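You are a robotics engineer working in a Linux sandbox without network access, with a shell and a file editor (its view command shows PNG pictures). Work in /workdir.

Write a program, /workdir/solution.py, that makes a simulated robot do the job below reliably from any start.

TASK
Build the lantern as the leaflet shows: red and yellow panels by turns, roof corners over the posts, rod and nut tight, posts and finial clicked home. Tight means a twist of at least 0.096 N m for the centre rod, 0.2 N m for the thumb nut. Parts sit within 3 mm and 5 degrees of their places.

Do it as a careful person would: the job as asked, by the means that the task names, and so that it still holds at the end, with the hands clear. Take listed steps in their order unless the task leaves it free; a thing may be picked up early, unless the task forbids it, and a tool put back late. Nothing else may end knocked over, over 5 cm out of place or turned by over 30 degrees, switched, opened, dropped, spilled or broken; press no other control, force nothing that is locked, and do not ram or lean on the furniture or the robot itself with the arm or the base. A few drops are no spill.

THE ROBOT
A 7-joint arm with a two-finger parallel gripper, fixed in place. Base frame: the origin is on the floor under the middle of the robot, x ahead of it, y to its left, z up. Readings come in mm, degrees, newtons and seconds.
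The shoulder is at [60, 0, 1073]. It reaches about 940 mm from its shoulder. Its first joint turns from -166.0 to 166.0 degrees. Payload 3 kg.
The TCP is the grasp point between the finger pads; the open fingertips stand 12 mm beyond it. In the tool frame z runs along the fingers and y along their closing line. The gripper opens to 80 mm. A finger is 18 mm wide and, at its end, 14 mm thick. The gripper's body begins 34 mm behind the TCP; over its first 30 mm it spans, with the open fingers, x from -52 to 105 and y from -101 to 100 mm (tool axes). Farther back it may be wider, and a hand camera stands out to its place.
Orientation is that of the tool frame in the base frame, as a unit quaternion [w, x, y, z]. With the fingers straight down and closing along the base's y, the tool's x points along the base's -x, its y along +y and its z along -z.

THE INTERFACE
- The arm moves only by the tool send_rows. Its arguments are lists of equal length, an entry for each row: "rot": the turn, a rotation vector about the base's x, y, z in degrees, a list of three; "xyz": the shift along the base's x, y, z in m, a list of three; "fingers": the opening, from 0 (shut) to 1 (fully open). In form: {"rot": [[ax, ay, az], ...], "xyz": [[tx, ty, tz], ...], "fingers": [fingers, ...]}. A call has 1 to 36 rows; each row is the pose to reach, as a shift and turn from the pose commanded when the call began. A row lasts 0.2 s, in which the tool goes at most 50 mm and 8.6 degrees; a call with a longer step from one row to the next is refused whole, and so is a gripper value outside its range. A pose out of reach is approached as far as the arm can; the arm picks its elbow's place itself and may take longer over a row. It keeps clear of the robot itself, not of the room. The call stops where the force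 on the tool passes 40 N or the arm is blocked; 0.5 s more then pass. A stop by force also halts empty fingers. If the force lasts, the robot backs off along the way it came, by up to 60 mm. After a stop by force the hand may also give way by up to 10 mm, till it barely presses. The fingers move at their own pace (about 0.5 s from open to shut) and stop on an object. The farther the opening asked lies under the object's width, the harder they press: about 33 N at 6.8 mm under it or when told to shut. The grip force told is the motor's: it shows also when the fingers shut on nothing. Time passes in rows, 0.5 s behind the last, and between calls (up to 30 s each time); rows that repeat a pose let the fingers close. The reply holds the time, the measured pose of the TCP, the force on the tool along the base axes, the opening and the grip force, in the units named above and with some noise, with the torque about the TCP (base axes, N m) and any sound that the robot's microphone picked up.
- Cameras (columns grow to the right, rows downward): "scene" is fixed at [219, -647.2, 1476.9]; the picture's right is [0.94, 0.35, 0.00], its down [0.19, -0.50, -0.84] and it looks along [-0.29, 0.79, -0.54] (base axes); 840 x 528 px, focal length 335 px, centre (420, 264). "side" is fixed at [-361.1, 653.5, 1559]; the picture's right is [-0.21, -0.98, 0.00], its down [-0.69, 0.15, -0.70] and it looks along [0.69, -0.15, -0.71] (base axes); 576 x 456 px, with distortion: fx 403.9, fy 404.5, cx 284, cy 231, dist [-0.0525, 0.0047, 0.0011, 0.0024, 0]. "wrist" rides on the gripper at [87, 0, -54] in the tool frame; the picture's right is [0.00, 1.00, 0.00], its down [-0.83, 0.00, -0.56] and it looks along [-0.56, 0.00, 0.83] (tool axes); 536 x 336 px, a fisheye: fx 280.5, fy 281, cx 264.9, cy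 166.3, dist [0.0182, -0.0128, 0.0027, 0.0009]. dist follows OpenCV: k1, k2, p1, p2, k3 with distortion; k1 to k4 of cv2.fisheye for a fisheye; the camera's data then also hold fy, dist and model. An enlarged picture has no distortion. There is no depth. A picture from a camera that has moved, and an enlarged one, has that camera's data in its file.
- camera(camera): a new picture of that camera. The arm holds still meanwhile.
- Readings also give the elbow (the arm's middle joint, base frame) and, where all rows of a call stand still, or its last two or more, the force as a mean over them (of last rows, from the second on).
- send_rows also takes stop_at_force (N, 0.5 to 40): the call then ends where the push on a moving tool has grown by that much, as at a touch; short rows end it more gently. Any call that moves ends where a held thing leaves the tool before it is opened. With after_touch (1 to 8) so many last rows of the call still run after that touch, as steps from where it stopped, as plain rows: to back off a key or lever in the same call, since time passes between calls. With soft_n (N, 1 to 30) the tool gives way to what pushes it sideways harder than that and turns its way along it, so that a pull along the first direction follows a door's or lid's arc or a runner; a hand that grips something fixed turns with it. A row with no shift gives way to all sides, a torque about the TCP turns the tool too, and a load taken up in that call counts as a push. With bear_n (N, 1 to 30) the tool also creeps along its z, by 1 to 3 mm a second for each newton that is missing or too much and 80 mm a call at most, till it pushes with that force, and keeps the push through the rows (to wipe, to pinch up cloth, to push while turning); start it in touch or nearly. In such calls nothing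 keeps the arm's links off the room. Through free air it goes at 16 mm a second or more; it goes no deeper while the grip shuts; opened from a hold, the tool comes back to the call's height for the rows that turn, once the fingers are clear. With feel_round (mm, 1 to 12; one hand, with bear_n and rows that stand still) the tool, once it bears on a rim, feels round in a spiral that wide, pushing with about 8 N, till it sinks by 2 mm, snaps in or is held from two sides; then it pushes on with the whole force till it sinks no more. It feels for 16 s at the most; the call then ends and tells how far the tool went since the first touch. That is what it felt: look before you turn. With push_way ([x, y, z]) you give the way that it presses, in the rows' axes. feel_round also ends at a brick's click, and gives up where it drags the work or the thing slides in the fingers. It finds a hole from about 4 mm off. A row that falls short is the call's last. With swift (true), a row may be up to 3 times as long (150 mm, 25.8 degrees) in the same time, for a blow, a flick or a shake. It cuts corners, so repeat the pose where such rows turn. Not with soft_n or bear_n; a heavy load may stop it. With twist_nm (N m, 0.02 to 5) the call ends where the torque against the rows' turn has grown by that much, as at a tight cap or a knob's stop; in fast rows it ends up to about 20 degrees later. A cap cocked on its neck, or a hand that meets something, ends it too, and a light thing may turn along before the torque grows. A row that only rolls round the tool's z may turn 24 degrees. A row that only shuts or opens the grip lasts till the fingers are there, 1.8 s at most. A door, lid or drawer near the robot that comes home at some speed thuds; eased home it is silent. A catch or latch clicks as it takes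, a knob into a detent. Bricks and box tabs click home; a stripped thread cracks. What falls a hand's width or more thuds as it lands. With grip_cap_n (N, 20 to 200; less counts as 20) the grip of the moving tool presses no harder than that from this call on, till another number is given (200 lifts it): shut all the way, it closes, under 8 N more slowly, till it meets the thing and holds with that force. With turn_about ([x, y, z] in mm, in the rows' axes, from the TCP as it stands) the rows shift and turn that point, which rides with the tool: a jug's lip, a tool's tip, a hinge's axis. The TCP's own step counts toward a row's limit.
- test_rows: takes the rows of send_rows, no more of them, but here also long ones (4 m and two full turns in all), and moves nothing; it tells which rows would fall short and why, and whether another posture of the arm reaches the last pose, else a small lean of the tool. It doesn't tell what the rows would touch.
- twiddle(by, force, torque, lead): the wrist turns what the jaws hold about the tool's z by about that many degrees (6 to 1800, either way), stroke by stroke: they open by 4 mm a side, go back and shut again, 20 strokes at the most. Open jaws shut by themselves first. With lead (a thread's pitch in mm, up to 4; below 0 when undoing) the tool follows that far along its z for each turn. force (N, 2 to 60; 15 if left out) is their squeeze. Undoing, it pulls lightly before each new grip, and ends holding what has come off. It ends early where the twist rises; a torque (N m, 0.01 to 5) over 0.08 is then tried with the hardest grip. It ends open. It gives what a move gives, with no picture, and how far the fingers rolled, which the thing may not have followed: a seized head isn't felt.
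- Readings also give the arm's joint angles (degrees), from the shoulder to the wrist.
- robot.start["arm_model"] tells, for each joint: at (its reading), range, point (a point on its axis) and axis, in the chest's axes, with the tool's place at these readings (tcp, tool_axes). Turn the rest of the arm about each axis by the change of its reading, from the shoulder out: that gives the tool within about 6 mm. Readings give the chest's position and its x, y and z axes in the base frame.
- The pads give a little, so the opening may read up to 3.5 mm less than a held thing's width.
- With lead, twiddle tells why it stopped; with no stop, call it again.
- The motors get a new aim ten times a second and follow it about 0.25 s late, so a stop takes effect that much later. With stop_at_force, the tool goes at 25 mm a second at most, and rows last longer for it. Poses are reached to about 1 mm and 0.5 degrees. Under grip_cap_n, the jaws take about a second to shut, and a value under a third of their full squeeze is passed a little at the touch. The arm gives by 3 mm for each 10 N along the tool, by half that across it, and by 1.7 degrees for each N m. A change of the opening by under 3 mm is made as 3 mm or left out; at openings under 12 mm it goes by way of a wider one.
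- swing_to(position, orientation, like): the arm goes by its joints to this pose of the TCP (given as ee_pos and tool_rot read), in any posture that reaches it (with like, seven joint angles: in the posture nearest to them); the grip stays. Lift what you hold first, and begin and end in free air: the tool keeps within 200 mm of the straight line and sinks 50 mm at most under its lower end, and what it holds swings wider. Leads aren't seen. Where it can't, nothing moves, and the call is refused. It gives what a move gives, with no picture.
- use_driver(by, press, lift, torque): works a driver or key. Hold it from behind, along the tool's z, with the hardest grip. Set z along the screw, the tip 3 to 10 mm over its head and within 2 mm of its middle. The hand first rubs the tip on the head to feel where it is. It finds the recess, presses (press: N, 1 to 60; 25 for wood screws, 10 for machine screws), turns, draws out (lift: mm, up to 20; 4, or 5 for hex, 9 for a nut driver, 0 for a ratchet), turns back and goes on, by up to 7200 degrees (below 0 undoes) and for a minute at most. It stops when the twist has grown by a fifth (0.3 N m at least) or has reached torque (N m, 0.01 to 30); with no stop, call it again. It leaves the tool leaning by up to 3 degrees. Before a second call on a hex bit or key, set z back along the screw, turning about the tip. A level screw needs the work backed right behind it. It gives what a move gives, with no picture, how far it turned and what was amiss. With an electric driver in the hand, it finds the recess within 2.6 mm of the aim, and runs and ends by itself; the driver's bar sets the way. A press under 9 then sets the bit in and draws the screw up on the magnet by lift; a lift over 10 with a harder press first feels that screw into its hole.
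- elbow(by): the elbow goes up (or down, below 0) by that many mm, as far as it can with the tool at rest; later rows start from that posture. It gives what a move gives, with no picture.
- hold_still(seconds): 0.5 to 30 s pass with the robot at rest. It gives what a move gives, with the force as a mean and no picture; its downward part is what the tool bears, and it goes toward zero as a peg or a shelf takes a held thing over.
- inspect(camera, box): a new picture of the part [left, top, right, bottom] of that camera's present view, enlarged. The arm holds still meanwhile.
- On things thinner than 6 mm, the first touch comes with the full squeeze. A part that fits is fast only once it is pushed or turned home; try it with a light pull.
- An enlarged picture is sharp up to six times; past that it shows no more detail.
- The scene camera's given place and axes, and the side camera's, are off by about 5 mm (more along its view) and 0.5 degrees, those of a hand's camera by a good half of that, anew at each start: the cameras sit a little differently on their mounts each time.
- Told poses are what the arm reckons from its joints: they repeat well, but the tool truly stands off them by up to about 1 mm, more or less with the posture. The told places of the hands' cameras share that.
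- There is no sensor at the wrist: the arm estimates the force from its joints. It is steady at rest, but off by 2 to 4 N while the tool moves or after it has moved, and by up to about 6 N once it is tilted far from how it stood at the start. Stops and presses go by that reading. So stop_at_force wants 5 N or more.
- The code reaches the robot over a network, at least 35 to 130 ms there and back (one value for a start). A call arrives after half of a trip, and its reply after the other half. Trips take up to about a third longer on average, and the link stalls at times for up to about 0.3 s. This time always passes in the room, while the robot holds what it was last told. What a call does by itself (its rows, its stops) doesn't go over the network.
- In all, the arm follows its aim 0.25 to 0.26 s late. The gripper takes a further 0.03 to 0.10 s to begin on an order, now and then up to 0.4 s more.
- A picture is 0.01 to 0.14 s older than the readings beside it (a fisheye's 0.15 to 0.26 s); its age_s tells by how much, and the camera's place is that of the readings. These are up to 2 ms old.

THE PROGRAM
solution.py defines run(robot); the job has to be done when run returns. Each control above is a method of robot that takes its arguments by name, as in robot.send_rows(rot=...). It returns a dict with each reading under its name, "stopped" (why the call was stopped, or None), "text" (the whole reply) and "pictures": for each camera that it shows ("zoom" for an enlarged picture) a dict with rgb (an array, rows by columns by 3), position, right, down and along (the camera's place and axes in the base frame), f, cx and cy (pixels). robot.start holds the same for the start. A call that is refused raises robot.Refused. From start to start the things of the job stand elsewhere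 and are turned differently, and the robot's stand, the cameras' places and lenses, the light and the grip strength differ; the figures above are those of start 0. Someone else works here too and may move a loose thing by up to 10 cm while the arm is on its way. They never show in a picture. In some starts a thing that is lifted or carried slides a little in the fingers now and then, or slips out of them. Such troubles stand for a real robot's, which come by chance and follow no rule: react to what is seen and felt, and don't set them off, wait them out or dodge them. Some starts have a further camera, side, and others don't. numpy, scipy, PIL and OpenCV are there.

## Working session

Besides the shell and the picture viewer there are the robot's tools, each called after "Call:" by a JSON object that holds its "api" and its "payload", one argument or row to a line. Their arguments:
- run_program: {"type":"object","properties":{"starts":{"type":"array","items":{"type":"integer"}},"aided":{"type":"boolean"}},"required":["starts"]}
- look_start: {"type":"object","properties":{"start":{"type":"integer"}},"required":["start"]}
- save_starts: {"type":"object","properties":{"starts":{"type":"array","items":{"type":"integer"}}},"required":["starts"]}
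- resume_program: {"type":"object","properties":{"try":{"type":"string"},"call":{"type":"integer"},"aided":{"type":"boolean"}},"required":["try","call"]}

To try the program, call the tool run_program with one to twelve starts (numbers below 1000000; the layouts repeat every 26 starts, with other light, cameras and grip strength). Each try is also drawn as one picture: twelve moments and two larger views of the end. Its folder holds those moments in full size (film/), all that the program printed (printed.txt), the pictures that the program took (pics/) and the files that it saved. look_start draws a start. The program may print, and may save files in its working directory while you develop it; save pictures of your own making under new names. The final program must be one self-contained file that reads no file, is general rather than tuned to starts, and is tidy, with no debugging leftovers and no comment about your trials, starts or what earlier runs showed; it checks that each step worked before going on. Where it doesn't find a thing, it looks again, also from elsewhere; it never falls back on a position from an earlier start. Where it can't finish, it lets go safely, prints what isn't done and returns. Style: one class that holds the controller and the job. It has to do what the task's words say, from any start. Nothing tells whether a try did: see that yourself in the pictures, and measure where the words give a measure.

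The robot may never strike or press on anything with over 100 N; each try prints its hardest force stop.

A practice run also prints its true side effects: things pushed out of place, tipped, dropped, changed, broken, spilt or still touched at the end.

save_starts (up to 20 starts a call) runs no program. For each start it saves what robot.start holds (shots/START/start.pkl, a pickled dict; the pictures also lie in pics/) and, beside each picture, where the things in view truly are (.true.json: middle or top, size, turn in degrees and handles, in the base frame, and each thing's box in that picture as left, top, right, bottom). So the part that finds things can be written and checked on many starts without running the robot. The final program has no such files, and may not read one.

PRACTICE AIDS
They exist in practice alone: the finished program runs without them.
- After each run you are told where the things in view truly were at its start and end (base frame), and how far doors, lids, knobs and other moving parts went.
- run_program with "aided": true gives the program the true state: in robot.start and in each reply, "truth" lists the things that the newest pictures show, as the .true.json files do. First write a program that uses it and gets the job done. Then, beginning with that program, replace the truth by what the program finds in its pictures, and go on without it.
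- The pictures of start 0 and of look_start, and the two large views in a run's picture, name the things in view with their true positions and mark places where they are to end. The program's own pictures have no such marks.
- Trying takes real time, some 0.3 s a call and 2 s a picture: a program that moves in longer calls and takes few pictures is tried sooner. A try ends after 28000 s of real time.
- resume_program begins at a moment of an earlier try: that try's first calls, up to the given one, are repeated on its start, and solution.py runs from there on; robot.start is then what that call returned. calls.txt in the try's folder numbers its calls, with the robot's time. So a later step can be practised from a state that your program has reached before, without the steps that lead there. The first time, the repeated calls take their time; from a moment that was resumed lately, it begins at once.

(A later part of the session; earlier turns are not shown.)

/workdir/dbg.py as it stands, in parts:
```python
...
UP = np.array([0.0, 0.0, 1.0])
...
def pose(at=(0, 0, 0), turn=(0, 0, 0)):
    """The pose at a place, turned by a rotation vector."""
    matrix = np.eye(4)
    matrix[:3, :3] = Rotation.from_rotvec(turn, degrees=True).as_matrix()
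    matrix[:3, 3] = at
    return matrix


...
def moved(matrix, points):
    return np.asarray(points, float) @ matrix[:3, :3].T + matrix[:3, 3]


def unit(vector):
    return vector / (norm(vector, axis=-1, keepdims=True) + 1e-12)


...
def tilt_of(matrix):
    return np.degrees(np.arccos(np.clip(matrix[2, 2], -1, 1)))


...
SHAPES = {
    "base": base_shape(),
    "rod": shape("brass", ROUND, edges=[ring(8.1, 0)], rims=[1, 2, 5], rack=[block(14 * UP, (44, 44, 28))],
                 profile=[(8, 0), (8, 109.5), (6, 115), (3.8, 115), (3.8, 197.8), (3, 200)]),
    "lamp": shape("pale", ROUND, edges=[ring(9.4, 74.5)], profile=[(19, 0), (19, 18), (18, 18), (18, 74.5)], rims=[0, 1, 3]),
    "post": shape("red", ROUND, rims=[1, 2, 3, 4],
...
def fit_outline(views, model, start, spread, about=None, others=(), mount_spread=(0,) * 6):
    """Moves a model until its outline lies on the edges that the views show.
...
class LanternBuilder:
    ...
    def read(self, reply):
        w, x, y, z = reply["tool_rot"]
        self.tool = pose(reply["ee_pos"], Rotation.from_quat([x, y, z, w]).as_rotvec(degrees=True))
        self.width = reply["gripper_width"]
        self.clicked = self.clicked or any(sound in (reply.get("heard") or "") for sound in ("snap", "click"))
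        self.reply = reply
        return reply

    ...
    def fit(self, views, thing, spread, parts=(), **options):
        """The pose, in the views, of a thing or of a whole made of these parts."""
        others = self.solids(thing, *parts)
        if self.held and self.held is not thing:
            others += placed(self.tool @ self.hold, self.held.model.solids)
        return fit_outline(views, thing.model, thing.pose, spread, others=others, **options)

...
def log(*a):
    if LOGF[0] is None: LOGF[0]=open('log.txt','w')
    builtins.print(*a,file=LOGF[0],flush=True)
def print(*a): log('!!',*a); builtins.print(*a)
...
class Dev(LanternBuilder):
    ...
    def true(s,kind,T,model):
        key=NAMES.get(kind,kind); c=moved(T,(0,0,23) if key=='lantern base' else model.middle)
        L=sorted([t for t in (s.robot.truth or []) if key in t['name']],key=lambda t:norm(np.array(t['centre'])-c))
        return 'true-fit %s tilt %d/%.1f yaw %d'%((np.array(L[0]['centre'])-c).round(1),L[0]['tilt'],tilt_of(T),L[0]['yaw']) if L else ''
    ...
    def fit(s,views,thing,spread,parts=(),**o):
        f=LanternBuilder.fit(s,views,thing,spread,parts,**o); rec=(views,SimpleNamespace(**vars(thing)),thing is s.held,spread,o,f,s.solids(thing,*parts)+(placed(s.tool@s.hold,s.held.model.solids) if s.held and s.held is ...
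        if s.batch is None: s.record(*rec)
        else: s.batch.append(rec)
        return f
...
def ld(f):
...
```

```bash
cd /workdir && cat src/f_steps.py; cat src/z_dev.py; cat build.sh mk.sh sm lg
```

```text
    # ------------------------------------------------------------ fitting

    def line_up(self, goal):
        """Brings the held part's foot, in free air, to where it is with the tool at the goal."""
        self.move(goal, 10)
        for _ in range(3):
            miss = ((goal - self.tool) @ self.hold)[:3, 3]
            if norm(miss[:2]) < 0.3 and abs(miss[2]) < 1:
                break
            self.move(pose(miss) @ self.aim)

    def lower(self, home, height, step=2.0, **options):
        """Aims straight down for a height above home. Gives the height that the tool reached."""
        self.move(raised(self.aim, home[2, 3] + height - self.aim[2, 3]), step, **options)
        return self.tool[2, 3] - home[2, 3]

    def rise(self, height):
        self.move(self.in_reach(raised(self.aim, height)), 15)

    def enter(self, home, gate, tries):
        """Lowers the held part past a gate; where it lands on a rim, tries close by. Gives home, moved
        to where the part went in."""
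        across = unit(home[:3, 1] * (1, 1, 0))
        offsets = NEAR_TRIES[:tries, :2] * HANDLING[self.held.kind].pitch @ [np.cross(UP, across), across]
        if self.lower(home, gate + 7, 5, stop_at_force=12) > gate + 9:
            raise RuntimeError(f"the {self.held.kind} met something")
        for offset in offsets:
            shifted = pose(offset) @ home
            self.line_up(raised(shifted, gate + 6.5))
            if self.lower(shifted, gate - 2.7) < gate:
                return shifted
            self.lower(shifted, gate + 6.5, 10)
            self.check_grip()
        raise RuntimeError(f"the {self.held.kind} does not go in")

    def set_down(self, home):
        """Lowers the held part till its seat bears it."""
        height = self.lower(home, 4, 5, stop_at_force=12)
        if height < 7:
            height = self.lower(home, -4.5)
            self.lower(home, height, 10)
        if not -3 < height < 2.2:
            raise RuntimeError(f"the {self.held.kind} does not come to rest on its seat")

    def push_home(self, home):
        """Pushes the held part ever harder till it clicks, or as hard as the grip allows."""
        height = self.lower(home, 3, 4, stop_at_force=12)
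        for depth in (6, 9, 12, 15):
            height = self.lower(home, -depth, 3)
            if self.clicked or self.reply["stopped"] or height < -2.5:
                break
        self.lower(home, height, 10)
        if height > 5:
            raise RuntimeError(f"the {self.held.kind} jams")

    def press_home(self, part):
        """Presses on the top of a part with a shut finger till it clicks."""
        grasps = axial_grasps(2 * part.model.middle[2] + 10, (0, 8, -8, 16, -16), cost=0.3)
        options = [(extra + cost, spin(angle) @ grasp @ pose((0, 7, 0)))
                   for extra, grasp in grasps for cost, angle in self.stances(part, part.pose, grasp, 30, 14)]
        if not options:
            raise RuntimeError(f"the arm finds no way to press on the {part.kind}")
        start = raised(part.pose @ min(options, key=lambda option: option[0])[1], 7)
        self.rise(40)
        self.grip(0)
        self.travel(raised(start, 25))
        self.move(start, stop_at_force=12)
        self.move(raised(start, -19), 1, stop_at_force=33)
        self.move(start)
        if not self.clicked:
            raise RuntimeError(f"the {part.kind} does not click")

    def start_thread(self, home):
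        """Presses the held part lightly on its thread and gives it most of a turn."""
        if self.lower(home, THREAD_LENGTH + 3, 5, stop_at_force=12) > THREAD_LENGTH + 6:
            raise RuntimeError(f"the {self.held.kind} does not get down to its thread")
        height = self.lower(home, THREAD_LENGTH - 3.5)
        axis = pose((self.aim @ self.hold)[:3, 3])
        turn = self.posture(self.aim)[2] + 100
        self.send([raised(axis @ spin(-angle) @ inv(axis) @ self.aim, -angle / 360 * THREAD_LEAD)
                   for angle in np.linspace(0, turn, int(turn / 8) + 2)[1:]])
        self.lower(home, height - turn / 360 * THREAD_LEAD, 10)

    def twiddle(self, part, by, torque):
        """Takes the part on its thread anew and turns it. Gives the turn, and whether the twist stopped it."""
        way = HANDLING[part.kind]
        top = moved(part.pose, way.grasps[0][1][:3, 3])
        self.opening = way.width + 10
        self.move(hand_pose(top, bearing(top - self.shoulder) + 100), 10)
        reply = self.read(self.robot.twiddle(by=by, force=30, torque=torque, lead=THREAD_LEAD))
        self.aim, self.opening = self.tool, self.width
        above_seat = part.pose[2, 3] - (self.base.pose @ part.seat)[2, 3]
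        part.pose = raised(part.pose, -min(reply["fingers rolled"] / 360 * THREAD_LEAD, above_seat))
        return reply["fingers rolled"], "twist" in (reply["stopped"] or "")

    def tighten(self, part):
        """Runs the part down its thread, then turns it till it twice stands a twist well over the least."""
        least, turned = HANDLING[part.kind].twist, 0
        while turned < 2 * 360 * THREAD_LENGTH / THREAD_LEAD:
            turn, stopped = self.twiddle(part, 1800, 0.07)
            turned += max(turn, 200)
            if stopped:
                break
        part.pose, stood = self.base.pose @ part.seat, 0
        for margin in (1.5, 1.5, 1.5, 1.3, 1.3, 1.15, 1.15):
            stood = stood + 1 if self.twiddle(part, 150, margin * least)[1] else 0
            if stood == 2:
                return
        raise RuntimeError(f"the {part.kind} does not get tight")

    def misplacement(self, part):
        """How far the part sits from its seat, by a picture from here; None where it doesn't show there."""
        part.pose = self.base.pose @ part.seat
        view = self.look_at(moved(part.pose, part.model.skin))
        lean = 1.2 if "panel" in part.kind else 0.4
        found = self.fit([view], part, (0.7, 0.7, 1.5, lean, lean, 0 if part.model.spins is ROUND else 2))
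        error = inv(part.pose) @ found.pose
        return (norm(error[:3, 3]), norm(turn_of(error))) if found.support > 0.42 else None

    def confirm(self, part):
        """Rises from a fitted part and looks whether it sits in its place, from other sides too if in doubt."""
        self.rise(50)
        for yaw in (None, -40, 60):
            if yaw:
                self.travel(self.above_things(self.viewpoint(moved(part.pose, part.model.middle), yaw, -20, 250)))
            error = self.misplacement(part)
            if error and error[0] < 3 and error[1] < 4:
                return
        raise RuntimeError(f"the {part.kind} does not sit in its place")

    def install(self, part, seat):
        """Takes a part to its seat, fits it and lets go."""
        way = HANDLING[part.kind]
        self.pick(part, seat)
        for attempt, yaw in enumerate((0, 35, -35)):
            try:
                seat = self.present(seat, yaw)
                home = self.home(seat)
                for gate in way.gates:
                    home = self.enter(home, gate, 7 + 9 * attempt)
                (self.start_thread if way.twist else self.push_home if way.clicks else self.set_down)(home)
                break
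            except RuntimeError as trouble:
                if not self.held or attempt == 2:
                    raise
                print(f"Trying again, as {trouble}.")
                self.draw_out(seat)
        self.held, part.seat = None, seat
        part.pose = raised(self.base.pose @ seat, THREAD_LENGTH - 1 if way.twist else 0)
        self.grip(way.width + 10)

    def draw_out(self, seat):
        """Lifts the held part out of the lantern."""
        height = self.home(seat)[2, 3] + HANDLING[self.held.kind].hover - self.aim[2, 3]
        if height > 0 and apart(self.tool @ self.hold, self.base.pose) < 100:
            self.move(raised(self.aim, height), 10)

    # ------------------------------------------------------------ the whole job

    def put_back(self):
        """Sets the held part down where it was taken from."""
        part, way = self.held, HANDLING[self.held.kind]
        there = self.origin @ inv(self.hold)
        if norm((there - self.tool)[:3, 3]) > way.lift + 5:
            self.travel(raised(there, way.lift))
        self.move(raised(there, -5), 4, stop_at_force=8)
        self.held, part.pose, self.opening = None, self.origin, way.width + 10

    def back_off(self, seat=None):
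        """Puts down what is still held, opens the fingers and rises."""
        try:
            if self.held:
                self.draw_out(seat)
                self.put_back()
        except RuntimeError as trouble:
            print(f"Setting it down here, as {trouble}.")
            if self.held:
                self.lower(pose(self.table * UP), 15, 20, stop_at_force=8)
                self.held, self.opening = None, 60
        self.grip(self.opening)
        self.rise(50)

    def fill(self, kind, seat):
        """Gets a part of this kind into the seat."""
        way = HANDLING[kind]
        if not self.loose(kind):
            self.survey([name for name in LEAST_SCORE if name.split()[0] in kind])
        part = min(self.loose(kind), key=lambda thing: apart(thing.pose, pose(self.shoulder)), default=None)
        if part is None:
            raise RuntimeError(f"no {kind} was found")
        for attempt in range(5):
            try:
                if part.seat is None:
                    if way.aside:
                        self.watch_lantern(way)
                    if attempt or not way.racked:
                        self.locate(part)
                    self.install(part, seat)
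                if way.twist:
                    self.tighten(part)
                if way.clicks and not self.clicked:
                    self.press_home(part)
                return self.confirm(part)
            except RuntimeError as trouble:
                print(f"Trying again, as {trouble}.")
                self.back_off(seat)
                if part.seat is not None and not self.misplacement(part):
                    part.seat = None
        raise RuntimeError(f"the {kind} could not be fitted")

    def build(self):
        for attempt in range(3):
            try:
                self.find_base()
                break
            except RuntimeError:
                if attempt == 2:
                    raise
        self.survey(LEAST_SCORE)
        for kind, seats in STEPS:
            for seat in sorted(seats, key=lambda seat: -apart(self.base.pose @ seat, pose(self.shoulder))):
                self.fill(kind, seat)
                self.to_do.remove(kind)
        self.rise(60)


# ================= development only
import pickle,time,traceback,sys,builtins
np.set_printoptions(precision=2,suppress=True,linewidth=200)
LOGF=[None]
def log(*a):
    if LOGF[0] is None: LOGF[0]=open('log.txt','w')
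    builtins.print(*a,file=LOGF[0],flush=True)
def print(*a): log('!!',*a); builtins.print(*a)
def draw(v,items,others=()):
    im=np.ascontiguousarray(np.clip((v.image[:,:,::-1]/255.)**0.7*255,0,255).astype(np.uint8))
    for m,T in items:
        P=moved(T,outline(m,moved(inv(T),v.camera[:3,3]))[:,:3]); P=P[~hidden(v.camera[:3,3],P,[*placed(T,m.solids),*v.hand,*others])]
        for p in project(v,P):
            if np.all(np.abs(p)<5000): cv2.circle(im,tuple(int(a) for a in p*16),12,(0,255,0),-1,cv2.LINE_AA,4)
    return im
def p6(T): return '[%s | %s]'%(' '.join('%.1f'%a for a in T[:3,3]),' '.join('%.1f'%a for a in turn_of(T)))
class Counted:
    def __init__(s,r,n=0): s.r=r; s.n=n; s.start=r.start; s.Refused=r.Refused; s.spent={}; s.truth=r.start.get('truth'); s.known={}; s.quiet=set()
    def __getattr__(s,name):
        f=getattr(s.r,name)
        def g(**k):
            s.n+=1; t=time.time(); o=f(**k); s.spent[name]=s.spent.get(name,0)+time.time()-t
            if o.get('truth'): s.truth=o['truth']
            odd=[l for l in o['text'].split('\n') if not l.startswith(('t:','joints allow','ee_pos','tool_rot','ft_force','torque','gripper_w','grip_f','joint an','elbow','chest','mean force','every row','stops so far','picture','The picture'))]
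            if odd and name not in('camera','inspect'): log('   #%d %s %s: %s'%(s.n,name,{a:b for a,b in k.items() if a not in('rot','xyz','fingers')},' / '.join(odd)[:300]))
            if 'ee_pos' in o: s.trace.write('%d %s t%.1f %s w%.1f g%.0f F%s %s\n'%(s.n,name,o['t'],o['ee_pos'],o['gripper_width'],o['grip_force'],o['ft_force'],{a:b for a,b in k.items() if a not in('rot','xyz','fingers')} or '')); s.trace.flush()
            return o
        return g
NAMES={'roof':'lantern roof','base':'lantern base','lantern':'lantern base'}
class Dev(LanternBuilder):
    def __init__(s,robot,state=None):
        s.k=0; s.t0=time.time(); s.step=0; s.skip=0
        if state is None: LanternBuilder.__init__(s,Counted(robot))
        else:
            d=pickle.load(open('/workdir/runs/%s/%s.pkl'%state,'rb')); s.__dict__.update(d); s.robot=Counted(robot,d['calls']); s.reply=robot.start
            for t in s.things: t.model=SHAPES[t.kind]
            if 'to_do' not in d: s.step-=1
            s.clicked=False; s.to_do=[k for k,S in STEPS for _ in S]; s.origin=d.get('origin')
        s.robot.trace=open('trace.txt','w')
    def save(s,name):
        d={k:v for k,v in s.__dict__.items() if k not in('robot','reply','t0')}; d['calls']=s.robot.n
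        w=d['wide_view']; d['wide_view']=SimpleNamespace(**{**vars(w),'image':np.zeros(w.image.shape[:2]+(1,),np.uint8),'edges':None})
        pickle.dump(d,open(name+'.pkl','wb')); log('== saved',name,'call',s.robot.n,'real %.0f s'%(time.time()-s.t0),'sim',s.reply.get('t'),{k:round(v) for k,v in s.robot.spent.items()})
    def true(s,kind,T,model):
        key=NAMES.get(kind,kind); c=moved(T,(0,0,23) if key=='lantern base' else model.middle)
        L=sorted([t for t in (s.robot.truth or []) if key in t['name']],key=lambda t:norm(np.array(t['centre'])-c))
        return 'true-fit %s tilt %d/%.1f yaw %d'%((np.array(L[0]['centre'])-c).round(1),L[0]['tilt'],tilt_of(T),L[0]['yaw']) if L else ''
    def view_of(s,picture):
        v=LanternBuilder.view_of(s,picture); v.n=s.robot.n; return v
    def look_at(s,*a,**k):
        v=LanternBuilder.look_at(s,*a,**k)
        if s.robot.truth: open('truth.txt','a').write('%d %s\n'%(s.robot.n,[(t['name'],t['centre'],t['yaw'],t['tilt']) for t in s.robot.truth]))
        return v
    batch=None
    def fit(s,views,thing,spread,parts=(),**o):
        f=LanternBuilder.fit(s,views,thing,spread,parts,**o); rec=(views,SimpleNamespace(**vars(thing)),thing is s.held,spread,o,f,s.solids(thing,*parts)+(placed(s.tool@s.hold,s.held.model.solids) if s.held and s.held is not thing else []))
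        if s.batch is None: s.record(*rec)
        else: s.batch.append(rec)
        return f
    def record(s,views,thing,held,spread,o,f,oth,extra=''):
        s.k+=1; A=o.get('about',pose(thing.pose[:3,3])); d=inv(A)@f.pose@inv(thing.pose)@A
        log(' fit%d #%d %s%s q=%.2f seen %.2f'%(s.k,s.robot.n,thing.kind,' held' if held else '',f.support,f.seen),'d',p6(d),extra,s.true(thing.kind,f.pose,thing.model))
        im=draw(views[0],[(thing.model,f.pose)],oth); cv2.putText(im,'%d %s %.2f'%(s.k,thing.kind,f.support),(4,30),0,0.5,(0,255,255),1); cv2.imwrite('fit%03d.jpg'%s.k,im)
        pickle.dump(dict(views=[SimpleNamespace(**{**v.__dict__,'image':None,'edges':None}) for v in views],kind=thing.kind,model=thing.model if thing.kind=='lantern' else None,pose=thing.pose,spread=spread,o=o,others=oth,result=f.pose),open('fit%03d.pkl'%s.k,'wb'))
    def measure_hold(s):
        s.batch=[]; old=s.hold
        try: LanternBuilder.measure_hold(s)
        finally:
            B,s.batch=s.batch,None
            if B:
                f=next((b[5] for b in B if s.held and b[5].pose is s.held.pose),max((b[5] for b in B),key=lambda f:f.support))
                s.record(*B[0][:5],f,B[0][6],'foot %s first %.2f'%((s.hold-old)[:3,3].round(1),B[0][5].support))
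    def measure_lantern(s,way,spread,reach=0,**k):
        s.batch=[]
        try: return LanternBuilder.measure_lantern(s,way,spread,reach,**k)
        finally:
            B,s.batch=s.batch,None
            if B: s.record(*max(B,key=lambda b:b[5].support*ramp(b[5].seen,0,0.2)),'WIDE' if reach else '')
    def search(s,kind,views,*a,**k):
        t=time.process_time(); b=LanternBuilder.search(s,kind,views,*a,**k); s.k+=1
        log(' search%d'%s.k,'#%d'%s.robot.n,kind,'%.2f'%b.score,p6(b.pose) if b.pose is not None else None,s.true(kind,b.pose,b.model) if b.pose is not None else '','%.1fs'%(time.process_time()-t))
        cv2.imwrite('fit%03d.jpg'%s.k,draw(views[-1],[(b.model,b.pose)] if b.pose is not None else []))
        pickle.dump(dict(views=[SimpleNamespace(**{**v.__dict__,'image':None,'edges':None}) for v in views],kind=kind,result=b.pose,others=s.solids()),open('fit%03d.pkl'%s.k,'wb'))
        return b
    def plan(s,part,seat):
        t=time.process_time(); n=s.robot.n; r=LanternBuilder.plan(s,part,seat); P=part.pose@r[0]@r[1]
        log(' plan',part.kind,'pick',s.posture(P).round(),'%.0f'%s.stretch(P),'tests',s.robot.n-n,'%.1fs'%(time.process_time()-t)); return r
    def present(s,*a):
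        r=LanternBuilder.present(s,*a); H=s.home(r); log(' put',s.posture(H).round(),'%.0f'%s.stretch(H)); return r
    def press_home(s,part):
        log('!! PRESS',*s.lows); s.lows=[]; LanternBuilder.press_home(s,part)
    def pick(s,part,seat):
        r=LanternBuilder.pick(s,part,seat); log(' picked #%d w %.1f g %.0f'%(s.robot.n,s.width,s.reply['grip_force'])); return r
    def lower(s,home,height,*a,**k):
        h=LanternBuilder.lower(s,home,height,*a,**k); s.lows.append('%.1f>%.1f'%(height,h)); return h
    lows=[]
    def enter(s,home,gate,tries):
        s.lows=[]; n=s.robot.n
        try: h=LanternBuilder.enter(s,home,gate,tries); log(' entered #%d gate %s at'%(s.robot.n,gate),((h-home)[:3,3]@np.array([np.cross(UP,unit(home[:3,1]*(1,1,0))),unit(home[:3,1]*(1,1,0))]).T).round(1),'calls',s.robot.n-n,*[l for l in s.lows[1:] if l.startswith('%.1f>'%(gate-2.7))]); return h
        except RuntimeError: log(' not entered',gate,*s.lows); raise
        finally: s.lows=[]
    def confirm(s,part):
        log(' lows',*s.lows); s.lows=[]; return LanternBuilder.confirm(s,part)
    def fill(s,kind,seat):
        if any(t.kind==kind and t.seat is not None and apart(t.seat,seat)<5 for t in s.things): return
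        s.save('step%02d'%(s.step+1)); s.step+=1; log('--- step',s.step,kind,'at',p6(seat)); LanternBuilder.fill(s,kind,seat)
    def find_base(s):
        if s.base is None: LanternBuilder.find_base(s)
    def calibrate(s):
        LanternBuilder.calibrate(s); log('mount',p6(s.mount))
    def survey(s,kinds):
        if len(s.things)==1 or kinds is not LEAST_SCORE: LanternBuilder.survey(s,kinds); log('cast',s.cast,len(s.things))
def devrun(robot,state=None,job=None):
    b=Dev(robot,state)
    try: (job or LanternBuilder.build)(b); print('DONE')
    except Exception: print(traceback.format_exc()[-500:])
    b.save('end'); builtins.print('step',b.step,'real %.0f s'%(time.time()-b.t0),'sim',b.reply.get('t'))
def ld(f):
    import glob,os
    d=pickle.load(open(f,'rb'))
    D=os.path.dirname(f); C=[int(l.split()[0]) for l in open(D+'/calls.txt') if l.split()[-1] in('camera','inspect')]
    P=sorted(glob.glob(D+'/pics/*.png'),key=lambda p:int(os.path.basename(p).split('_')[0])); M=dict(zip(C[::-1],P[::-1]))
    for v in d['views']:
        g=[M[v.n]]; v.file=g[0]; v.image=cv2.GaussianBlur(cv2.imread(g[0])[:,:,::-1].astype(np.float32),(0,0),0.8); v.edges=edge_field(v.image)
    d['model']=d.get('model') or SHAPES[d['kind']]
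    return d
def refit(f,**k):
    d={**ld(f),**k}; t=time.time(); r=fit_outline(d['views'],d['model'],d['pose'],d['spread'],others=d['others'],**d['o']); return d,r
cd /workdir && cat src/a_geo.py src/b_shapes.py src/b2_handling.py src/c_sight.py src/d_class.py src/e_job.py src/f_steps.py > lantern.py && python3 -m pyflakes lantern.py 2>/dev/null
cat lantern.py src/z_dev.py > dbg.py; python3 -c "import dbg"
# usage: mk.sh 'python code for run body'
cd /workdir && bash build.sh && { cat dbg.py; printf 'def run(robot):\n    %s\n' "${1:-devrun(robot)}"; } > solution.py
#!/usr/bin/env python3
import sys,re,glob
for d in sorted(sum([glob.glob('runs/%s*'%a) for a in sys.argv[1:]],[])):
    out=[]; 
    try: L=open(d+'/log.txt').read().split('\n')
    except OSError: print(d,'no log'); continue
    for l in L:
        if l.startswith('--- step'): w=l.split(); out.append('|%s%s'%(w[2],w[3][:2]))
        elif l.startswith(' entered'):
            n=len(re.findall('>',l)); 
            if n>1: out.append('t%d'%n)
        elif l.startswith(' not entered'): out.append('NOENTRY')
        elif l.startswith('!!'): out.append('<'+l[3:].replace('Trying again, as the ','')[:70]+'>')
        elif 'left the tool' in l: out.append('SLIP'+l.split()[0])
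        elif 'passed its limit' in l: out.append('FORCE'+l.split()[0])
        elif 'heard' in l and 'snap' not in l: out.append(l.split()[0]+re.search(r'heard: \w+',l).group(0))
        elif 'short' in l and 'test_rows' not in l: out.append('SHORT'+l.split()[0])
        elif l.startswith('== saved end'): out.append(' '.join(l.split()[3:10]))
    print(d[5:],' '.join(out).replace(' |','|'))
#!/bin/bash
# lg RUN step [step2]
awk -v a=$2 -v b=${3:-$2} '/^--- step/{n=$3} n>=a && n<=b' runs/$1/log.txt | grep -v ": stops so far: [0-9]*, the hardest at [0-9]* N$" | grep -v "^== saved" | sed 's/ -0\.0/ 0/g; s/ 0\.0/ 0/g; s/\[-\?0\.0 /[0 /g; s/  */ /g' | cut -c1-${W:-190}
```

```bash
cd /workdir && for s in 0 1 4 6; do echo "=== $s"; ./lg 038_start$s 18; done
```

```text
=== 0
--- step 18 finial at [0 0 224.3 | 0 0 0]
 search110 #583 finial 0.49 [19.1 691.8 747.9 | -19.0 57.9 32.9] true-fit [ 0.4 -1.3 2.9] tilt 81/60.0 yaw 158 1.6s
 fit111 #583 finial q=0.61 seen 0.86 d [0.2 -0.7 0.7 | -4.3 -0.2 6.3] true-fit [ 0.2 -0.6 2.2] tilt 81/62.6 yaw 158
 plan finial pick [ 23. 12. -40.] 672 tests 1 0.3s
 fit112 #586 finial q=0.63 seen 0.81 d [-0.4 0.3 0 | 0 0 0.2] true-fit [ 0.6 -1. 2.2] tilt 81/62.6 yaw 158
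 picked #590 w 21.1 g 33
 fit113 #592 lantern q=0.79 seen 0.55 d [-0.3 0.2 -0.1 | 0 0 0] true-fit [-0.2 -0.1 0.5] tilt 0/0.0 yaw -124
 fit114 #593 finial held q=0.58 seen 0.67 d [-0.2 0.5 -0.1 | -0.1 0.6 0] foot [ 0. 0.5 -0.3] first 0.58 true-fit [ 0. -1.3 1.6] tilt 72/53.8 yaw 168
 fit115 #596 lantern q=0.84 seen 0.42 d [-0.9 0.9 0.1 | 0 0 0] true-fit [ 0.8 -1. 0.4] tilt 0/0.0 yaw -124
 fit116 #597 finial held q=0.63 seen 0.68 d [-0.4 0.2 0.6 | 0 -0.4 0] foot [-0.6 0.2 0.7] first 0.63 true-fit [-0.5 -2.7 1. ] tilt 19/0.3 yaw -144
 put [ 11. -37. 18.] 443
 not entered 6 13.0>13.0 3.3>12.0 12.5>12.1 3.3>12.1 12.5>12.2 3.3>11.8 12.5>13.1 3.3>12.2 12.5>12.9 3.3>11.9 12.5>12.8 3.3>11.9 12.5>12.8 3.3>11.7 12.5>12.7
!! Trying again, as the finial does not go in.
 fit117 #633 lantern q=0.84 seen 0.56 d [0.9 -0.9 0.1 | 0 0 0] true-fit [-0.1 -0.1 0.3] tilt 0/0.0 yaw -124
 fit118 #634 finial held q=0.60 seen 0.78 d [-0.5 0.4 -0.8 | -0.1 10.6 0.1] foot [ 4. 0.5 -3.6] first 0.49 true-fit [1.1 0.2 0.4] tilt 74/64.2 yaw -160
 fit119 #637 lantern q=0.80 seen 0.41 d [-0.9 0.9 -0.1 | 0 0 0.1] true-fit [ 0.8 -1. 0.3] tilt 0/0.0 yaw -124
 fit120 #638 finial held q=0.71 seen 0.89 d [-1.7 0.1 0.2 | -0.1 9.7 0.1] foot [ 1.8 0.2 -2.9] first 0.64 true-fit [1.9 0.3 1.2] tilt 10/9.8 yaw -143
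 put [ 17. -56. 18.] 417
 entered #642 gate 6 at [0. 0.] calls 3 3.3>3.6
 #644 send_rows {}: heard: snap
 lows 3.0>3.7 -6.0>0.1 0.1>0.1
 fit121 #648 finial q=0.68 seen 0.80 d [-0.4 0.5 0.4 | -0.1 0 0] true-fit [ 1.2 -1.5 0.1] tilt 0/0.1 yaw -142
!! DONE
=== 1
--- step 18 finial at [0 0 224.3 | 0 0 0]
 search111 #628 finial 0.38 [157.8 570.2 748.0 | -32.9 53.6 57.0] true-fit [-1.2 0.1 2.7] tilt 81/60.0 yaw 172 1.7s
 search112 #632 finial 0.56 [158.1 570.1 748.1 | -33.1 53.5 57.4] true-fit [-1.5 0.2 2.6] tilt 81/60.0 yaw 172 3.1s
 fit113 #632 finial q=0.65 seen 0.85 d [0 0 0.3 | 0.5 -0.3 0.1] true-fit [-1.5 0.2 2.3] tilt 81/59.5 yaw 172
 plan finial pick [15. 19. -6.] 591 tests 1 0.5s
 fit114 #635 finial q=0.49 seen 0.80 d [0.4 0.1 0 | 0 0 0.6] true-fit [-1.7 0. 2.4] tilt 81/59.5 yaw 172
 picked #639 w 21.0 g 27
 fit115 #641 lantern q=0.74 seen 0.56 d [0 -0.2 0 | 0 0 0] true-fit [-0.7 2.8 0.4] tilt 0/0.0 yaw 6
 fit116 #642 finial held q=0.44 seen 0.65 d [-0.3 -0.2 0.7 | 0 0.3 0] foot [0. 0. 0.] first 0.44 true-fit [-1.5 1. 3. ] tilt 75/53.5 yaw 144
!! Trying again, as the finial has shifted in the fingers.
 fit117 #644 lantern q=0.76 seen 0.56 d [0.3 -0.1 -0.1 | 0 0 -0.1] true-fit [-1. 2.8 0.5] tilt 0/0.0 yaw 6
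 fit118 #645 finial held q=0.35 seen 0.74 d [0.7 -0.2 1.6 | 0 -15.8 0] foot [0. 0. 0.] first 0.30 true-fit [-2.5 -0.9 4.8] tilt 75/37.2 yaw 179
!! Trying again, as the finial has shifted in the fingers.
 fit119 #647 lantern q=0.74 seen 0.55 d [-0.5 -0.1 0.2 | 0 0 0.1] true-fit [-0.5 3. 0.3] tilt 0/0.0 yaw 6
 fit120 #648 finial held q=0.45 seen 0.88 d [-1.4 -0.1 0.7 | 0 9.2 0] foot [0. 0. 0.] first 0.41 true-fit [0.2 2.2 2.1] tilt 75/62.5 yaw 109
!! Trying again, as the finial has shifted in the fingers.
 #650 send_rows {'stop_at_force': 8}: stopped in row 10: the force on the tool changed by as much as was asked; the commanded pose now lies on the row's line, as far along as the tool got
 search121 #656 finial 0.37 [161.6 570.5 748.3 | -32.6 53.7 56.5] true-fit [-1.1 -0.2 2.5] tilt 82/60.0 yaw 165 1.7s
 search122 #660 finial 0.58 [161.7 570.8 748.1 | -32.5 53.8 56.2] true-fit [-1.4 -0.4 2.6] tilt 82/60.0 yaw 165 3.1s
 fit123 #660 finial q=0.65 seen 0.85 d [0 -0.1 0.3 | 0.4 -0.2 0] true-fit [-1.4 -0.3 2.3] tilt 82/59.6 yaw 165
 plan finial pick [ 6. 21. -17.] 597 tests 1 0.4s
 fit124 #663 finial q=0.63 seen 0.80 d [-0.9 0.4 0 | 0 0 -1.0] true-fit [-0.7 -0.6 2.3] tilt 82/59.6 yaw 165
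 picked #667 w 21.4 g 27
 fit125 #669 lantern q=0.75 seen 0.56 d [0.1 0.4 -0.2 | 0 0 0] true-fit [-0.7 2.6 0.4] tilt 0/0.0 yaw 6
 fit126 #670 finial held q=0.58 seen 0.91 d [-1.7 0.5 0.5 | -0.1 19.3 0.1] foot [ 5.1 0.5 -5.3] first 0.37 true-fit [-0.2 0.2 1. ] tilt 75/72.4 yaw 157
 fit127 #673 lantern q=0.74 seen 0.39 d [-1.4 0.7 0.8 | 0 0 -0.1] true-fit [ 0.7 1.9 -0.4] tilt 0/0.0 yaw 6
 fit128 #674 finial held q=0.85 seen 0.94 d [-0.3 0.1 0.1 | -0.1 3.1 0.2] foot [ 0.6 0.2 -0.9] first 0.80 true-fit [ 0.2 -0.1 1. ] tilt 4/3.1 yaw -140
 put [ 27. -54. 26.] 449
 entered #681 gate 6 at [0. 0.] calls 6 3.3>2.6
 #683 send_rows {}: heard: snap
 lows 3.0>2.8 -6.0>-0.7 -0.7>-0.6
 fit129 #687 finial q=0.78 seen 0.73 d [-0.1 0.7 0.2 | -0.1 0 0] true-fit [ 0.8 0.2 -0.4] tilt 0/0.1 yaw -140
!! DONE
=== 4
--- step 18 finial at [0 0 224.3 | 0 0 0]
 search110 #595 finial 0.62 [23.5 682.2 748.7 | 0 0 0] true-fit [ 0.5 -0.2 -1.2] tilt 0/0.0 yaw 45 1.7s
 fit111 #595 finial q=0.64 seen 0.71 d [0 0 0.1 | 0.3 -0.1 0] true-fit [ 0.5 -0.2 -1.3] tilt 0/0.3 yaw 45
 plan finial pick [-0. -0. 27.] 601 tests 1 0.6s
 fit112 #598 finial q=0.04 seen 0.80 d [-1.9 2.1 0.1 | 0 0 0] true-fit [ 27.4 -67.2 -1.4] tilt 0/0.3 yaw 49
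!! Trying again, as the finial is not where it was.
 search113 #604 finial 00 None 0.1s
 search114 #608 finial 0.82 [48.8 617.7 749.0 | 0 0 0] true-fit [ 0.2 -0.7 -1.5] tilt 0/0.0 yaw 49 3.0s
 fit115 #608 finial q=0.85 seen 0.65 d [0 0.1 0.1 | 0.5 0.2 0] true-fit [ 0.2 -0.7 -1.7] tilt 0/0.5 yaw 49
 plan finial pick [ 0. -0. 14.] 536 tests 1 0.6s
 fit116 #611 finial q=0.82 seen 0.78 d [-0.1 -0.6 -0.1 | 0 0 0] true-fit [ 0.3 -0.1 -1.6] tilt 0/0.5 yaw 49
 picked #615 w 21.1 g 41
 fit117 #617 lantern q=0.76 seen 0.56 d [-0.4 0.3 -0.1 | 0 0 -0.1] true-fit [-0.3 0. -0.6] tilt 0/0.0 yaw -52
 fit118 #618 finial held q=0.83 seen 0.79 d [-0.5 0.7 0.6 | 0 -0.2 0] foot [-0.6 0.7 0.6] first 0.83 true-fit [ 0.7 -0.5 -0.7] tilt 15/14.8 yaw -1
 fit119 #621 lantern q=0.75 seen 0.53 d [-0.5 0.1 -0.1 | 0 0 -0.1] true-fit [ 0.2 -0.1 -0.5] tilt 0/0.0 yaw -52
 fit120 #622 finial held q=0.84 seen 0.79 d [-0.2 0.1 0.1 | 0.2 0.2 0] foot [-0.1 -0. 0.1] first 0.84 true-fit [ 1. -0.1 -0. ] tilt 1/0.1 yaw 25
 put [ 0. 0. 26.] 504
 entered #629 gate 6 at [0. 0.] calls 6 3.3>3.0
 #631 send_rows {}: heard: snap
 lows 3.0>3.3 -6.0>-0.1 -0.1>-0.1
 fit121 #635 finial q=0.75 seen 0.78 d [-0.6 0.5 0.3 | 0 -0.1 0] true-fit [ 0.8 -0.6 -0.6] tilt 0/0.1 yaw 25
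!! DONE
=== 6
--- step 18 finial at [0 0 224.3 | 0 0 0]
 search110 #582 finial 0.41 [91.0 653.1 748.9 | -49.1 45.3 85.0] true-fit [ 0.2 -0.3 1.8] tilt 82/60.0 yaw -42 1.7s
 search111 #586 finial 0.55 [91.3 653.4 748.5 | -49.1 45.3 85.0] true-fit [-0.1 -0.6 2.2] tilt 82/60.0 yaw -42 3.3s
 fit112 #586 finial q=0.65 seen 0.82 d [-0.1 -0.1 0.5 | -3.4 0.3 -0.9] true-fit [ 0. -0.5 1.7] tilt 82/63.4 yaw -42
 plan finial pick [-2. 25. 6.] 690 tests 1 0.4s
 fit113 #589 finial q=0.48 seen 0.80 d [0.1 0 0 | 0 0 0.8] true-fit [ 0.1 -0.4 1.7] tilt 82/63.4 yaw -42
 picked #593 w 21.4 g 34
 fit114 #595 lantern q=0.80 seen 0.56 d [0.4 0.9 0.1 | 0 0 0] true-fit [-0.2 -0.7 -0.4] tilt 0/0.0 yaw 142
 fit115 #596 finial held q=0.60 seen 0.71 d [-1.2 -0.3 1.0 | 0 5.2 0] foot [ 0.9 -0.3 -0.3] first 0.53 true-fit [-1. -0.6 2.3] tilt 71/58.0 yaw -109
 fit116 #599 lantern q=0.83 seen 0.41 d [-0.2 -0.1 -0.2 | 0 0 0] true-fit [-0. -0.6 -0.1] tilt 0/0.0 yaw 142
 fit117 #600 finial held q=0.53 seen 0.70 d [0.1 -0.1 -0.1 | 0 0.5 0] foot [ 0.3 -0.1 -0.3] first 0.53 true-fit [-0.9 -1.7 -0.5] tilt 14/0.5 yaw -104
 put [ 15. -41. 20.] 441
 not entered 6 13.0>13.3 3.3>11.6 12.5>12.6 3.3>11.6 12.5>12.6 3.3>11.4 12.5>12.6 3.3>11.7 12.5>12.5 3.3>11.4 12.5>12.2 3.3>11.3 12.5>12.4 3.3>11.2 12.5>12.3
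!! Trying again, as the finial does not go in.
 fit118 #642 lantern q=0.84 seen 0.55 d [0 0 0.1 | 0 0 0] true-fit [-0. -0.7 -0.3] tilt 0/0.0 yaw 142
 fit119 #643 finial held q=0.52 seen 0.89 d [-1.2 -0.1 -0.3 | 0 5.4 0] foot [ 0.9 -0. -1.8] first 0.48 true-fit [-1. -1.2 1.6] tilt 69/64.0 yaw -76
 fit120 #646 lantern q=0.83 seen 0.40 d [0.1 0 -0.1 | 0 0 -0.1] true-fit [-0.2 -0.6 -0.2] tilt 0/0.0 yaw 142
 fit121 #647 finial held q=0.63 seen 0.92 d [0.2 -0.1 -1.2 | 0.1 9.4 -0.1] foot [ 3.4 -0.2 -4. ] first 0.54 true-fit [-0.7 2. -0.2] tilt 9/9.4 yaw -104
 put [ 20. -55. 19.] 425
 not entered 6 13.0>12.9 3.3>10.8 12.5>12.0 3.3>10.6 12.5>11.4 3.3>10.7 12.5>12.1 3.3>10.8 12.5>11.8 3.3>10.5 12.5>12.3 3.3>10.5 12.5>12.1 3.3>10.2 12.5>11.5 3.3>10.7 12.5>11.8 3.3>10.0 12.5
!! Trying again, as the finial does not go in.
 fit122 #734 lantern q=0.80 seen 0.55 d [0.2 0.1 0.2 | 0 0 0.1] true-fit [-0.3 -0.7 -0.4] tilt 0/0.0 yaw 142
 fit123 #735 finial held q=0.47 seen 0.93 d [-1.9 0.1 0.3 | 0 5.5 0] foot [0. 0. 0.] first 0.46 true-fit [0.1 1.4 0.2] tilt 85/79.0 yaw -115
!! Trying again, as the finial has shifted in the fingers.
 #737 send_rows {'stop_at_force': 8}: stopped in row 10: the force on the tool changed by as much as was asked; the commanded pose now lies on the row's line, as far along as the tool got
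 search124 #743 finial 0.39 [87.5 657.2 747.9 | -45.9 47.2 79.4] true-fit [ 0.1 -1.4 2.9] tilt 82/60.0 yaw -47 1.7s
 search125 #747 finial 0.56 [87.5 657.1 748.5 | -46.0 47.1 79.7] true-fit [ 0.1 -1.4 2.2] tilt 82/60.0 yaw -47 3.2s
 fit126 #747 finial q=0.66 seen 0.82 d [-0.1 -0.2 0.6 | -4.0 0.8 -1.1] true-fit [ 0.2 -1.2 1.6] tilt 82/64.0 yaw -47
 plan finial pick [ 1. 26. 0.] 696 tests 1 0.4s
 fit127 #750 finial q=0.57 seen 0.80 d [-0.9 0 0 | 0 0 -2.2] true-fit [ 0.5 -1.2 1.6] tilt 82/64.0 yaw -47
 picked #754 w 21.4 g 34
 fit128 #756 lantern q=0.78 seen 0.56 d [-0.2 0.2 -0.1 | 0 0 -0.1] true-fit [-0.1 -0.9 -0.3] tilt 0/0.0 yaw 142
 fit129 #757 finial held q=0.64 seen 0.88 d [0 0.4 -0.2 | -0.1 10.3 0.1] foot [ 4. 0.4 -3. ] first 0.52 true-fit [ 0.4 0.3 -0.4] tilt 71/63.0 yaw -106
 fit130 #760 lantern q=0.89 seen 0.40 d [-0.1 0 -0.1 | 0 0 0] true-fit [ 0. -0.9 -0.2] tilt 0/0.0 yaw 142
 fit131 #761 finial held q=0.62 seen 0.88 d [-0.4 0 0.5 | 0 0.4 0] foot [-0.3 -0. 0.4] first 0.62 true-fit [-0.2 0.1 -0.2] tilt 8/0.4 yaw -103
 put [ 16. -46. 20.] 435
 entered #768 gate 6 at [0. 0.] calls 6 3.3>3.1
 #771 send_rows {}: heard: snap
 lows 3.0>3.1 -6.0>0.2 -9.0>-0.6 -0.6>-0.6
 fit132 #775 finial q=0.82 seen 0.83 d [0.3 -0.2 -0.1 | 0 0 0] true-fit [-0.3 -0.7 0.1] tilt 0/0.0 yaw -103
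!! DONE
```

```bash
cd /workdir && cat show.py && python3 - <<'E'
import json,glob
for s in range(26):
    for f in sorted(glob.glob('shots/%d/pics/*scene*.true.json'%s)+glob.glob('shots/%d/*scene*.true.json'%s))[:1]:
        d=json.load(open(f))
        L=d if isinstance(d,list) else d.get('things',d)
        for t in L:
            if 'finial' in t['name']: print(s,{k:v for k,v in t.items() if k not in('name','box')})
E
```

```text
import sys
from dbg import *
def crop(d,T,k=0,size=330,overlay=True,pad=8):
    v=d['views'][k]; m=d['model']
    P=project(v,moved(T,m.skin)); c=(P.min(0)+P.max(0))/2; s=max(np.ptp(P,axis=0).max()/2*1.25,20)
    sc=size/(2*s); M=np.array([[sc,0,size/2-sc*c[0]],[0,sc,size/2-sc*c[1]]])
    raw=cv2.imread(v.file); im=cv2.warpAffine(np.clip((raw/255.)**0.7*255,0,255).astype(np.uint8),M,(size,size),flags=cv2.INTER_CUBIC)
    if overlay:
        Q=moved(T,outline(m,moved(inv(T),v.camera[:3,3]))[:,:3]); Q=Q[~hidden(v.camera[:3,3],Q,[*placed(T,m.solids),*v.hand,*d['others']])]
        for p in project(v,Q)@M[:,:2].T+M[:,2]: cv2.circle(im,tuple(int(a) for a in p*16),16,(0,255,0),-1,cv2.LINE_AA,4)
    return im
def sheet(ims,cols,out='v/a.png'):
    ims=list(ims); ims+=[ims[0]*0]*(-len(ims)%cols)
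    cv2.imwrite(out,np.vstack([np.hstack(ims[i:i+cols]) for i in range(0,len(ims),cols)]))
if __name__=='__main__':
    ims=[]
    for a in sys.argv[1:]:
        r,k=a.rsplit(':',1); d=ld('runs/%s/fit%03d.pkl'%(r,int(k))); ims.append(crop(d,d['result']))
    sheet(ims,4)
0 {'centre': [34.0, 696.0, 759.0], 'size': [23.0, 23.0, 33.0], 'yaw': -135.0, 'tilt': 83, 'foot_top_z': [746.0, 772.0]}
1 {'centre': [167.0, 581.0, 759.0], 'size': [23.0, 23.0, 33.0], 'yaw': -122.0, 'tilt': 83, 'foot_top_z': [746.0, 772.0]}
2 {'centre': [53.0, 668.0, 759.0], 'size': [23.0, 23.0, 33.0], 'yaw': -149.0, 'tilt': 83, 'foot_top_z': [746.0, 772.0]}
3 {'centre': [-10.0, 647.0, 764.0], 'size': [23.0, 23.0, 33.0], 'yaw': 45.0, 'tilt': 0, 'foot_top_z': [748.0, 781.0]}
4 {'centre': [25.0, 682.0, 764.0], 'size': [23.0, 23.0, 33.0], 'yaw': 45.0, 'tilt': 0, 'foot_top_z': [748.0, 781.0]}
5 {'centre': [131.0, 647.0, 764.0], 'size': [23.0, 23.0, 33.0], 'yaw': 45.0, 'tilt': 0, 'foot_top_z': [748.0, 781.0]}
6 {'centre': [88.0, 667.0, 759.0], 'size': [23.0, 23.0, 33.0], 'yaw': -88.0, 'tilt': 82, 'foot_top_z': [745.0, 773.0]}
7 {'centre': [92.0, 522.0, 759.0], 'size': [23.0, 23.0, 33.0], 'yaw': -143.0, 'tilt': 83, 'foot_top_z': [746.0, 772.0]}
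8 {'centre': [133.0, 655.0, 764.0], 'size': [23.0, 23.0, 33.0], 'yaw': 45.0, 'tilt': 0, 'foot_top_z': [748.0, 781.0]}
9 {'centre': [166.0, 612.0, 764.0], 'size': [23.0, 23.0, 33.0], 'yaw': 45.0, 'tilt': 0, 'foot_top_z': [748.0, 781.0]}
10 {'centre': [-10.0, 647.0, 764.0], 'size': [23.0, 23.0, 33.0], 'yaw': 45.0, 'tilt': 0, 'foot_top_z': [748.0, 781.0]}
11 {'centre': [119.0, 554.0, 756.0], 'size': [23.0, 23.0, 33.0], 'yaw': -146.0, 'tilt': 60, 'foot_top_z': [738.0, 774.0]}
12 {'centre': [112.0, 704.0, 764.0], 'size': [23.0, 23.0, 33.0], 'yaw': 45.0, 'tilt': 0, 'foot_top_z': [748.0, 781.0]}
13 {'centre': [-10.0, 718.0, 764.0], 'size': [23.0, 23.0, 33.0], 'yaw': 45.0, 'tilt': 0, 'foot_top_z': [748.0, 781.0]}
14 {'centre': [31.0, 543.0, 759.0], 'size': [23.0, 23.0, 33.0], 'yaw': -70.0, 'tilt': 83, 'foot_top_z': [746.0, 772.0]}
15 {'centre': [25.0, 682.0, 764.0], 'size': [23.0, 23.0, 33.0], 'yaw': 45.0, 'tilt': 0, 'foot_top_z': [748.0, 781.0]}
16 {'centre': [102.0, 617.0, 759.0], 'size': [23.0, 23.0, 33.0], 'yaw': 63.0, 'tilt': 83, 'foot_top_z': [746.0, 772.0]}
17 {'centre': [15.0, 676.0, 759.0], 'size': [23.0, 23.0, 33.0], 'yaw': 155.0, 'tilt': 83, 'foot_top_z': [746.0, 772.0]}
18 {'centre': [60.0, 576.0, 764.0], 'size': [23.0, 23.0, 33.0], 'yaw': 45.0, 'tilt': 0, 'foot_top_z': [748.0, 781.0]}
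19 {'centre': [135.0, 551.0, 756.0], 'size': [23.0, 23.0, 33.0], 'yaw': -97.0, 'tilt': 60, 'foot_top_z': [738.0, 774.0]}
20 {'centre': [576.0, 332.0, 759.0], 'size': [23.0, 23.0, 33.0], 'yaw': 95.0, 'tilt': 83, 'foot_top_z': [746.0, 772.0]}
21 {'centre': [89.0, 579.0, 759.0], 'size': [23.0, 23.0, 33.0], 'yaw': -142.0, 'tilt': 83, 'foot_top_z': [746.0, 772.0]}
22 {'centre': [103.0, 606.0, 759.0], 'size': [23.0, 23.0, 33.0], 'yaw': -142.0, 'tilt': 83, 'foot_top_z': [746.0, 772.0]}
23 {'centre': [125.0, 561.0, 759.0], 'size': [23.0, 23.0, 33.0], 'yaw': -131.0, 'tilt': 83, 'foot_top_z': [746.0, 772.0]}
24 {'centre': [-11.0, 647.0, 764.0], 'size': [23.0, 23.0, 33.0], 'yaw': 45.0, 'tilt': 0, 'foot_top_z': [748.0, 781.0]}
25 {'centre': [53.0, 620.0, 759.0], 'size': [23.0, 23.0, 33.0], 'yaw': 69.0, 'tilt': 83, 'foot_top_z': [746.0, 772.0]}
```

```bash
cd /workdir && python3 show.py 038_start0:111 038_start1:113 038_start6:112 038_start6:126 038_start1:128 038_start4:115 2>&1 | tail -3
```

```text
(no output)
```

View /workdir/v/a.png

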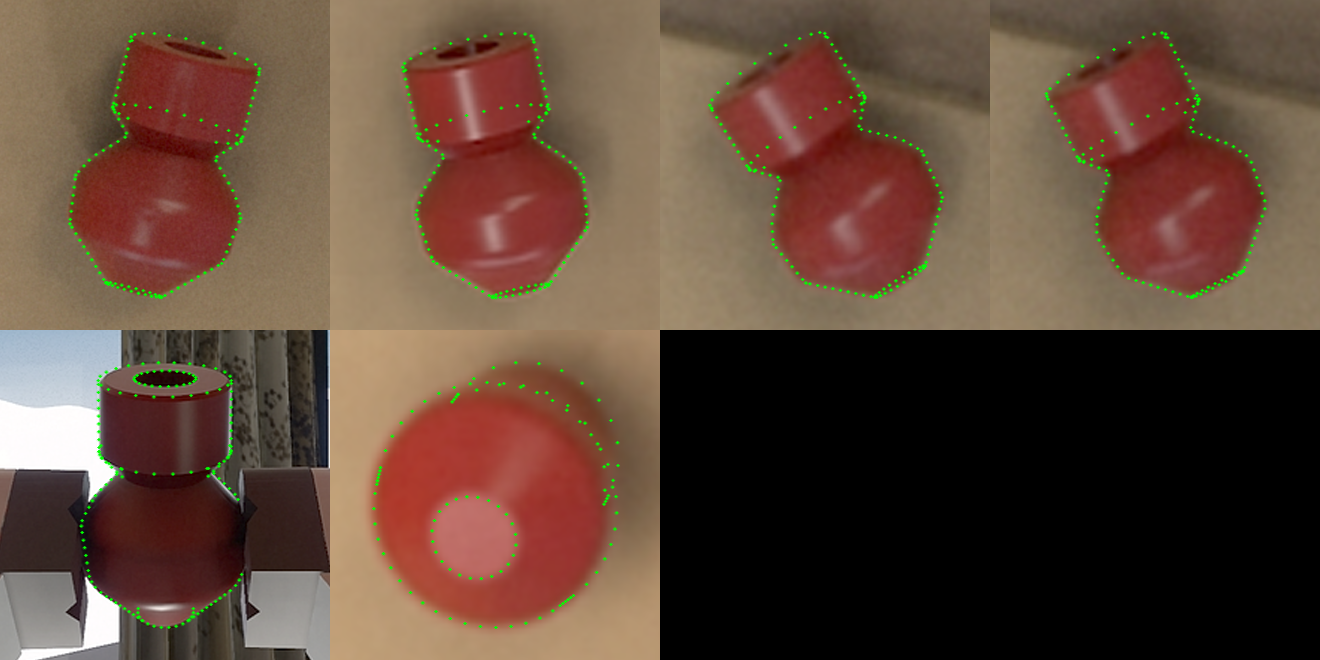

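```bash
cd /workdir && cat > t10.py <<'E'
import sys,glob,re
from dbg import *
for run in sorted(glob.glob('runs/038_*')+glob.glob('runs/037_*')):
    L=open(run+'/log.txt').read().split('\n')
    for i,l in enumerate(L):
        m=re.match(r' fit(\d+) #\d+ finial q.*tilt (\d+)/',l)
        if m and 'search' in L[i-1]:
            d=ld(run+'/fit%03d.pkl'%int(m.group(1))); M=SHAPES['finial']; T=d['pose']; c=moved(T,M.middle)
            ax=unit(np.cross(UP,T[:3,2])) if tilt_of(T)>20 else T[:3,0]
            out=[]
            for tilt in (0,30,45,60,72,83,95,110):
                S=pose(c,ax*(tilt-tilt_of(T)))@pose(-c)@T
                r=fit_outline(d['views'],M,S,(1.5,1.5,1.5,4,4,4),about=pose(c),others=d['others'])
                out.append('%.0f:%.2f'%(tilt_of(r.pose),r.support))
            print(run[5:],m.group(1),'true',m.group(2),*out)
E
OMP_NUM_THREADS=1 python3 t10.py
```

```text
037_start11 124 true 60 14:0.28 34:0.31 56:0.57 60:0.81 66:0.49 82:0.31 87:0.34 106:0.24
037_start3 126 true 0 1:0.88 27:0.57 39:0.51 60:0.35 71:0.32 82:0.24 93:0.23 110:0.28
037_start3 130 true 0 1:0.84 27:0.57 40:0.45 59:0.36 70:0.32 79:0.28 94:0.27 110:0.26
037_start3 134 true 0 1:0.87 26:0.51 40:0.49 61:0.40 71:0.32 83:0.25 93:0.24 111:0.21
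037_start3 138 true 0 1:0.85 27:0.56 40:0.45 60:0.32 70:0.34 82:0.30 95:0.25 111:0.26
038_start0 111 true 81 3:0.53 28:0.44 47:0.52 62:0.59 71:0.59 81:0.82 89:0.50 110:0.46
038_start1 113 true 81 5:0.53 31:0.63 47:0.61 60:0.66 79:0.82 81:0.84 84:0.81 106:0.52
038_start1 123 true 82 6:0.53 32:0.65 47:0.66 60:0.65 80:0.86 82:0.89 85:0.89 106:0.49
038_start2 115 true 81 5:0.38 30:0.36 49:0.43 59:0.50 80:0.74 80:0.77 81:0.70 104:0.33
038_start2 119 true 81 3:0.51 29:0.54 42:0.67 62:0.66 75:0.78 80:0.84 84:0.84 106:0.52
038_start2 132 true 81 1:0.42 29:0.47 47:0.60 62:0.55 79:0.81 82:0.84 95:0.55 108:0.60
038_start2 135 true 81 2:0.50 36:0.45 48:0.58 60:0.66 73:0.70 84:0.90 87:0.89 110:0.62
038_start2 138 true 81 2:0.40 36:0.56 48:0.59 63:0.67 73:0.70 84:0.87 86:0.89 109:0.62
038_start20 114 true 81 2:0.59 28:0.54 43:0.62 65:0.60 78:0.93 82:0.97 86:0.91 107:0.64
038_start3 116 true 0 0:0.63 28:0.45 38:0.31 56:0.27 66:0.27 80:0.25 93:0.16 110:0.11
038_start4 111 true 0 0:0.65 27:0.44 42:0.31 55:0.27 70:0.22 79:0.16 96:0.11 108:0.16
038_start4 115 true 0 1:0.86 24:0.50 43:0.36 58:0.37 70:0.27 80:0.32 95:0.27 111:0.23
038_start5 111 true 0 0:0.66 27:0.42 40:0.31 57:0.33 70:0.22 77:0.22 94:0.15 110:0.18
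038_start6 112 true 82 5:0.50 36:0.57 46:0.57 63:0.66 78:0.74 81:0.80 86:0.76 107:0.47
038_start6 126 true 82 4:0.53 35:0.60 48:0.58 62:0.64 77:0.76 81:0.81 85:0.77 101:0.46
```

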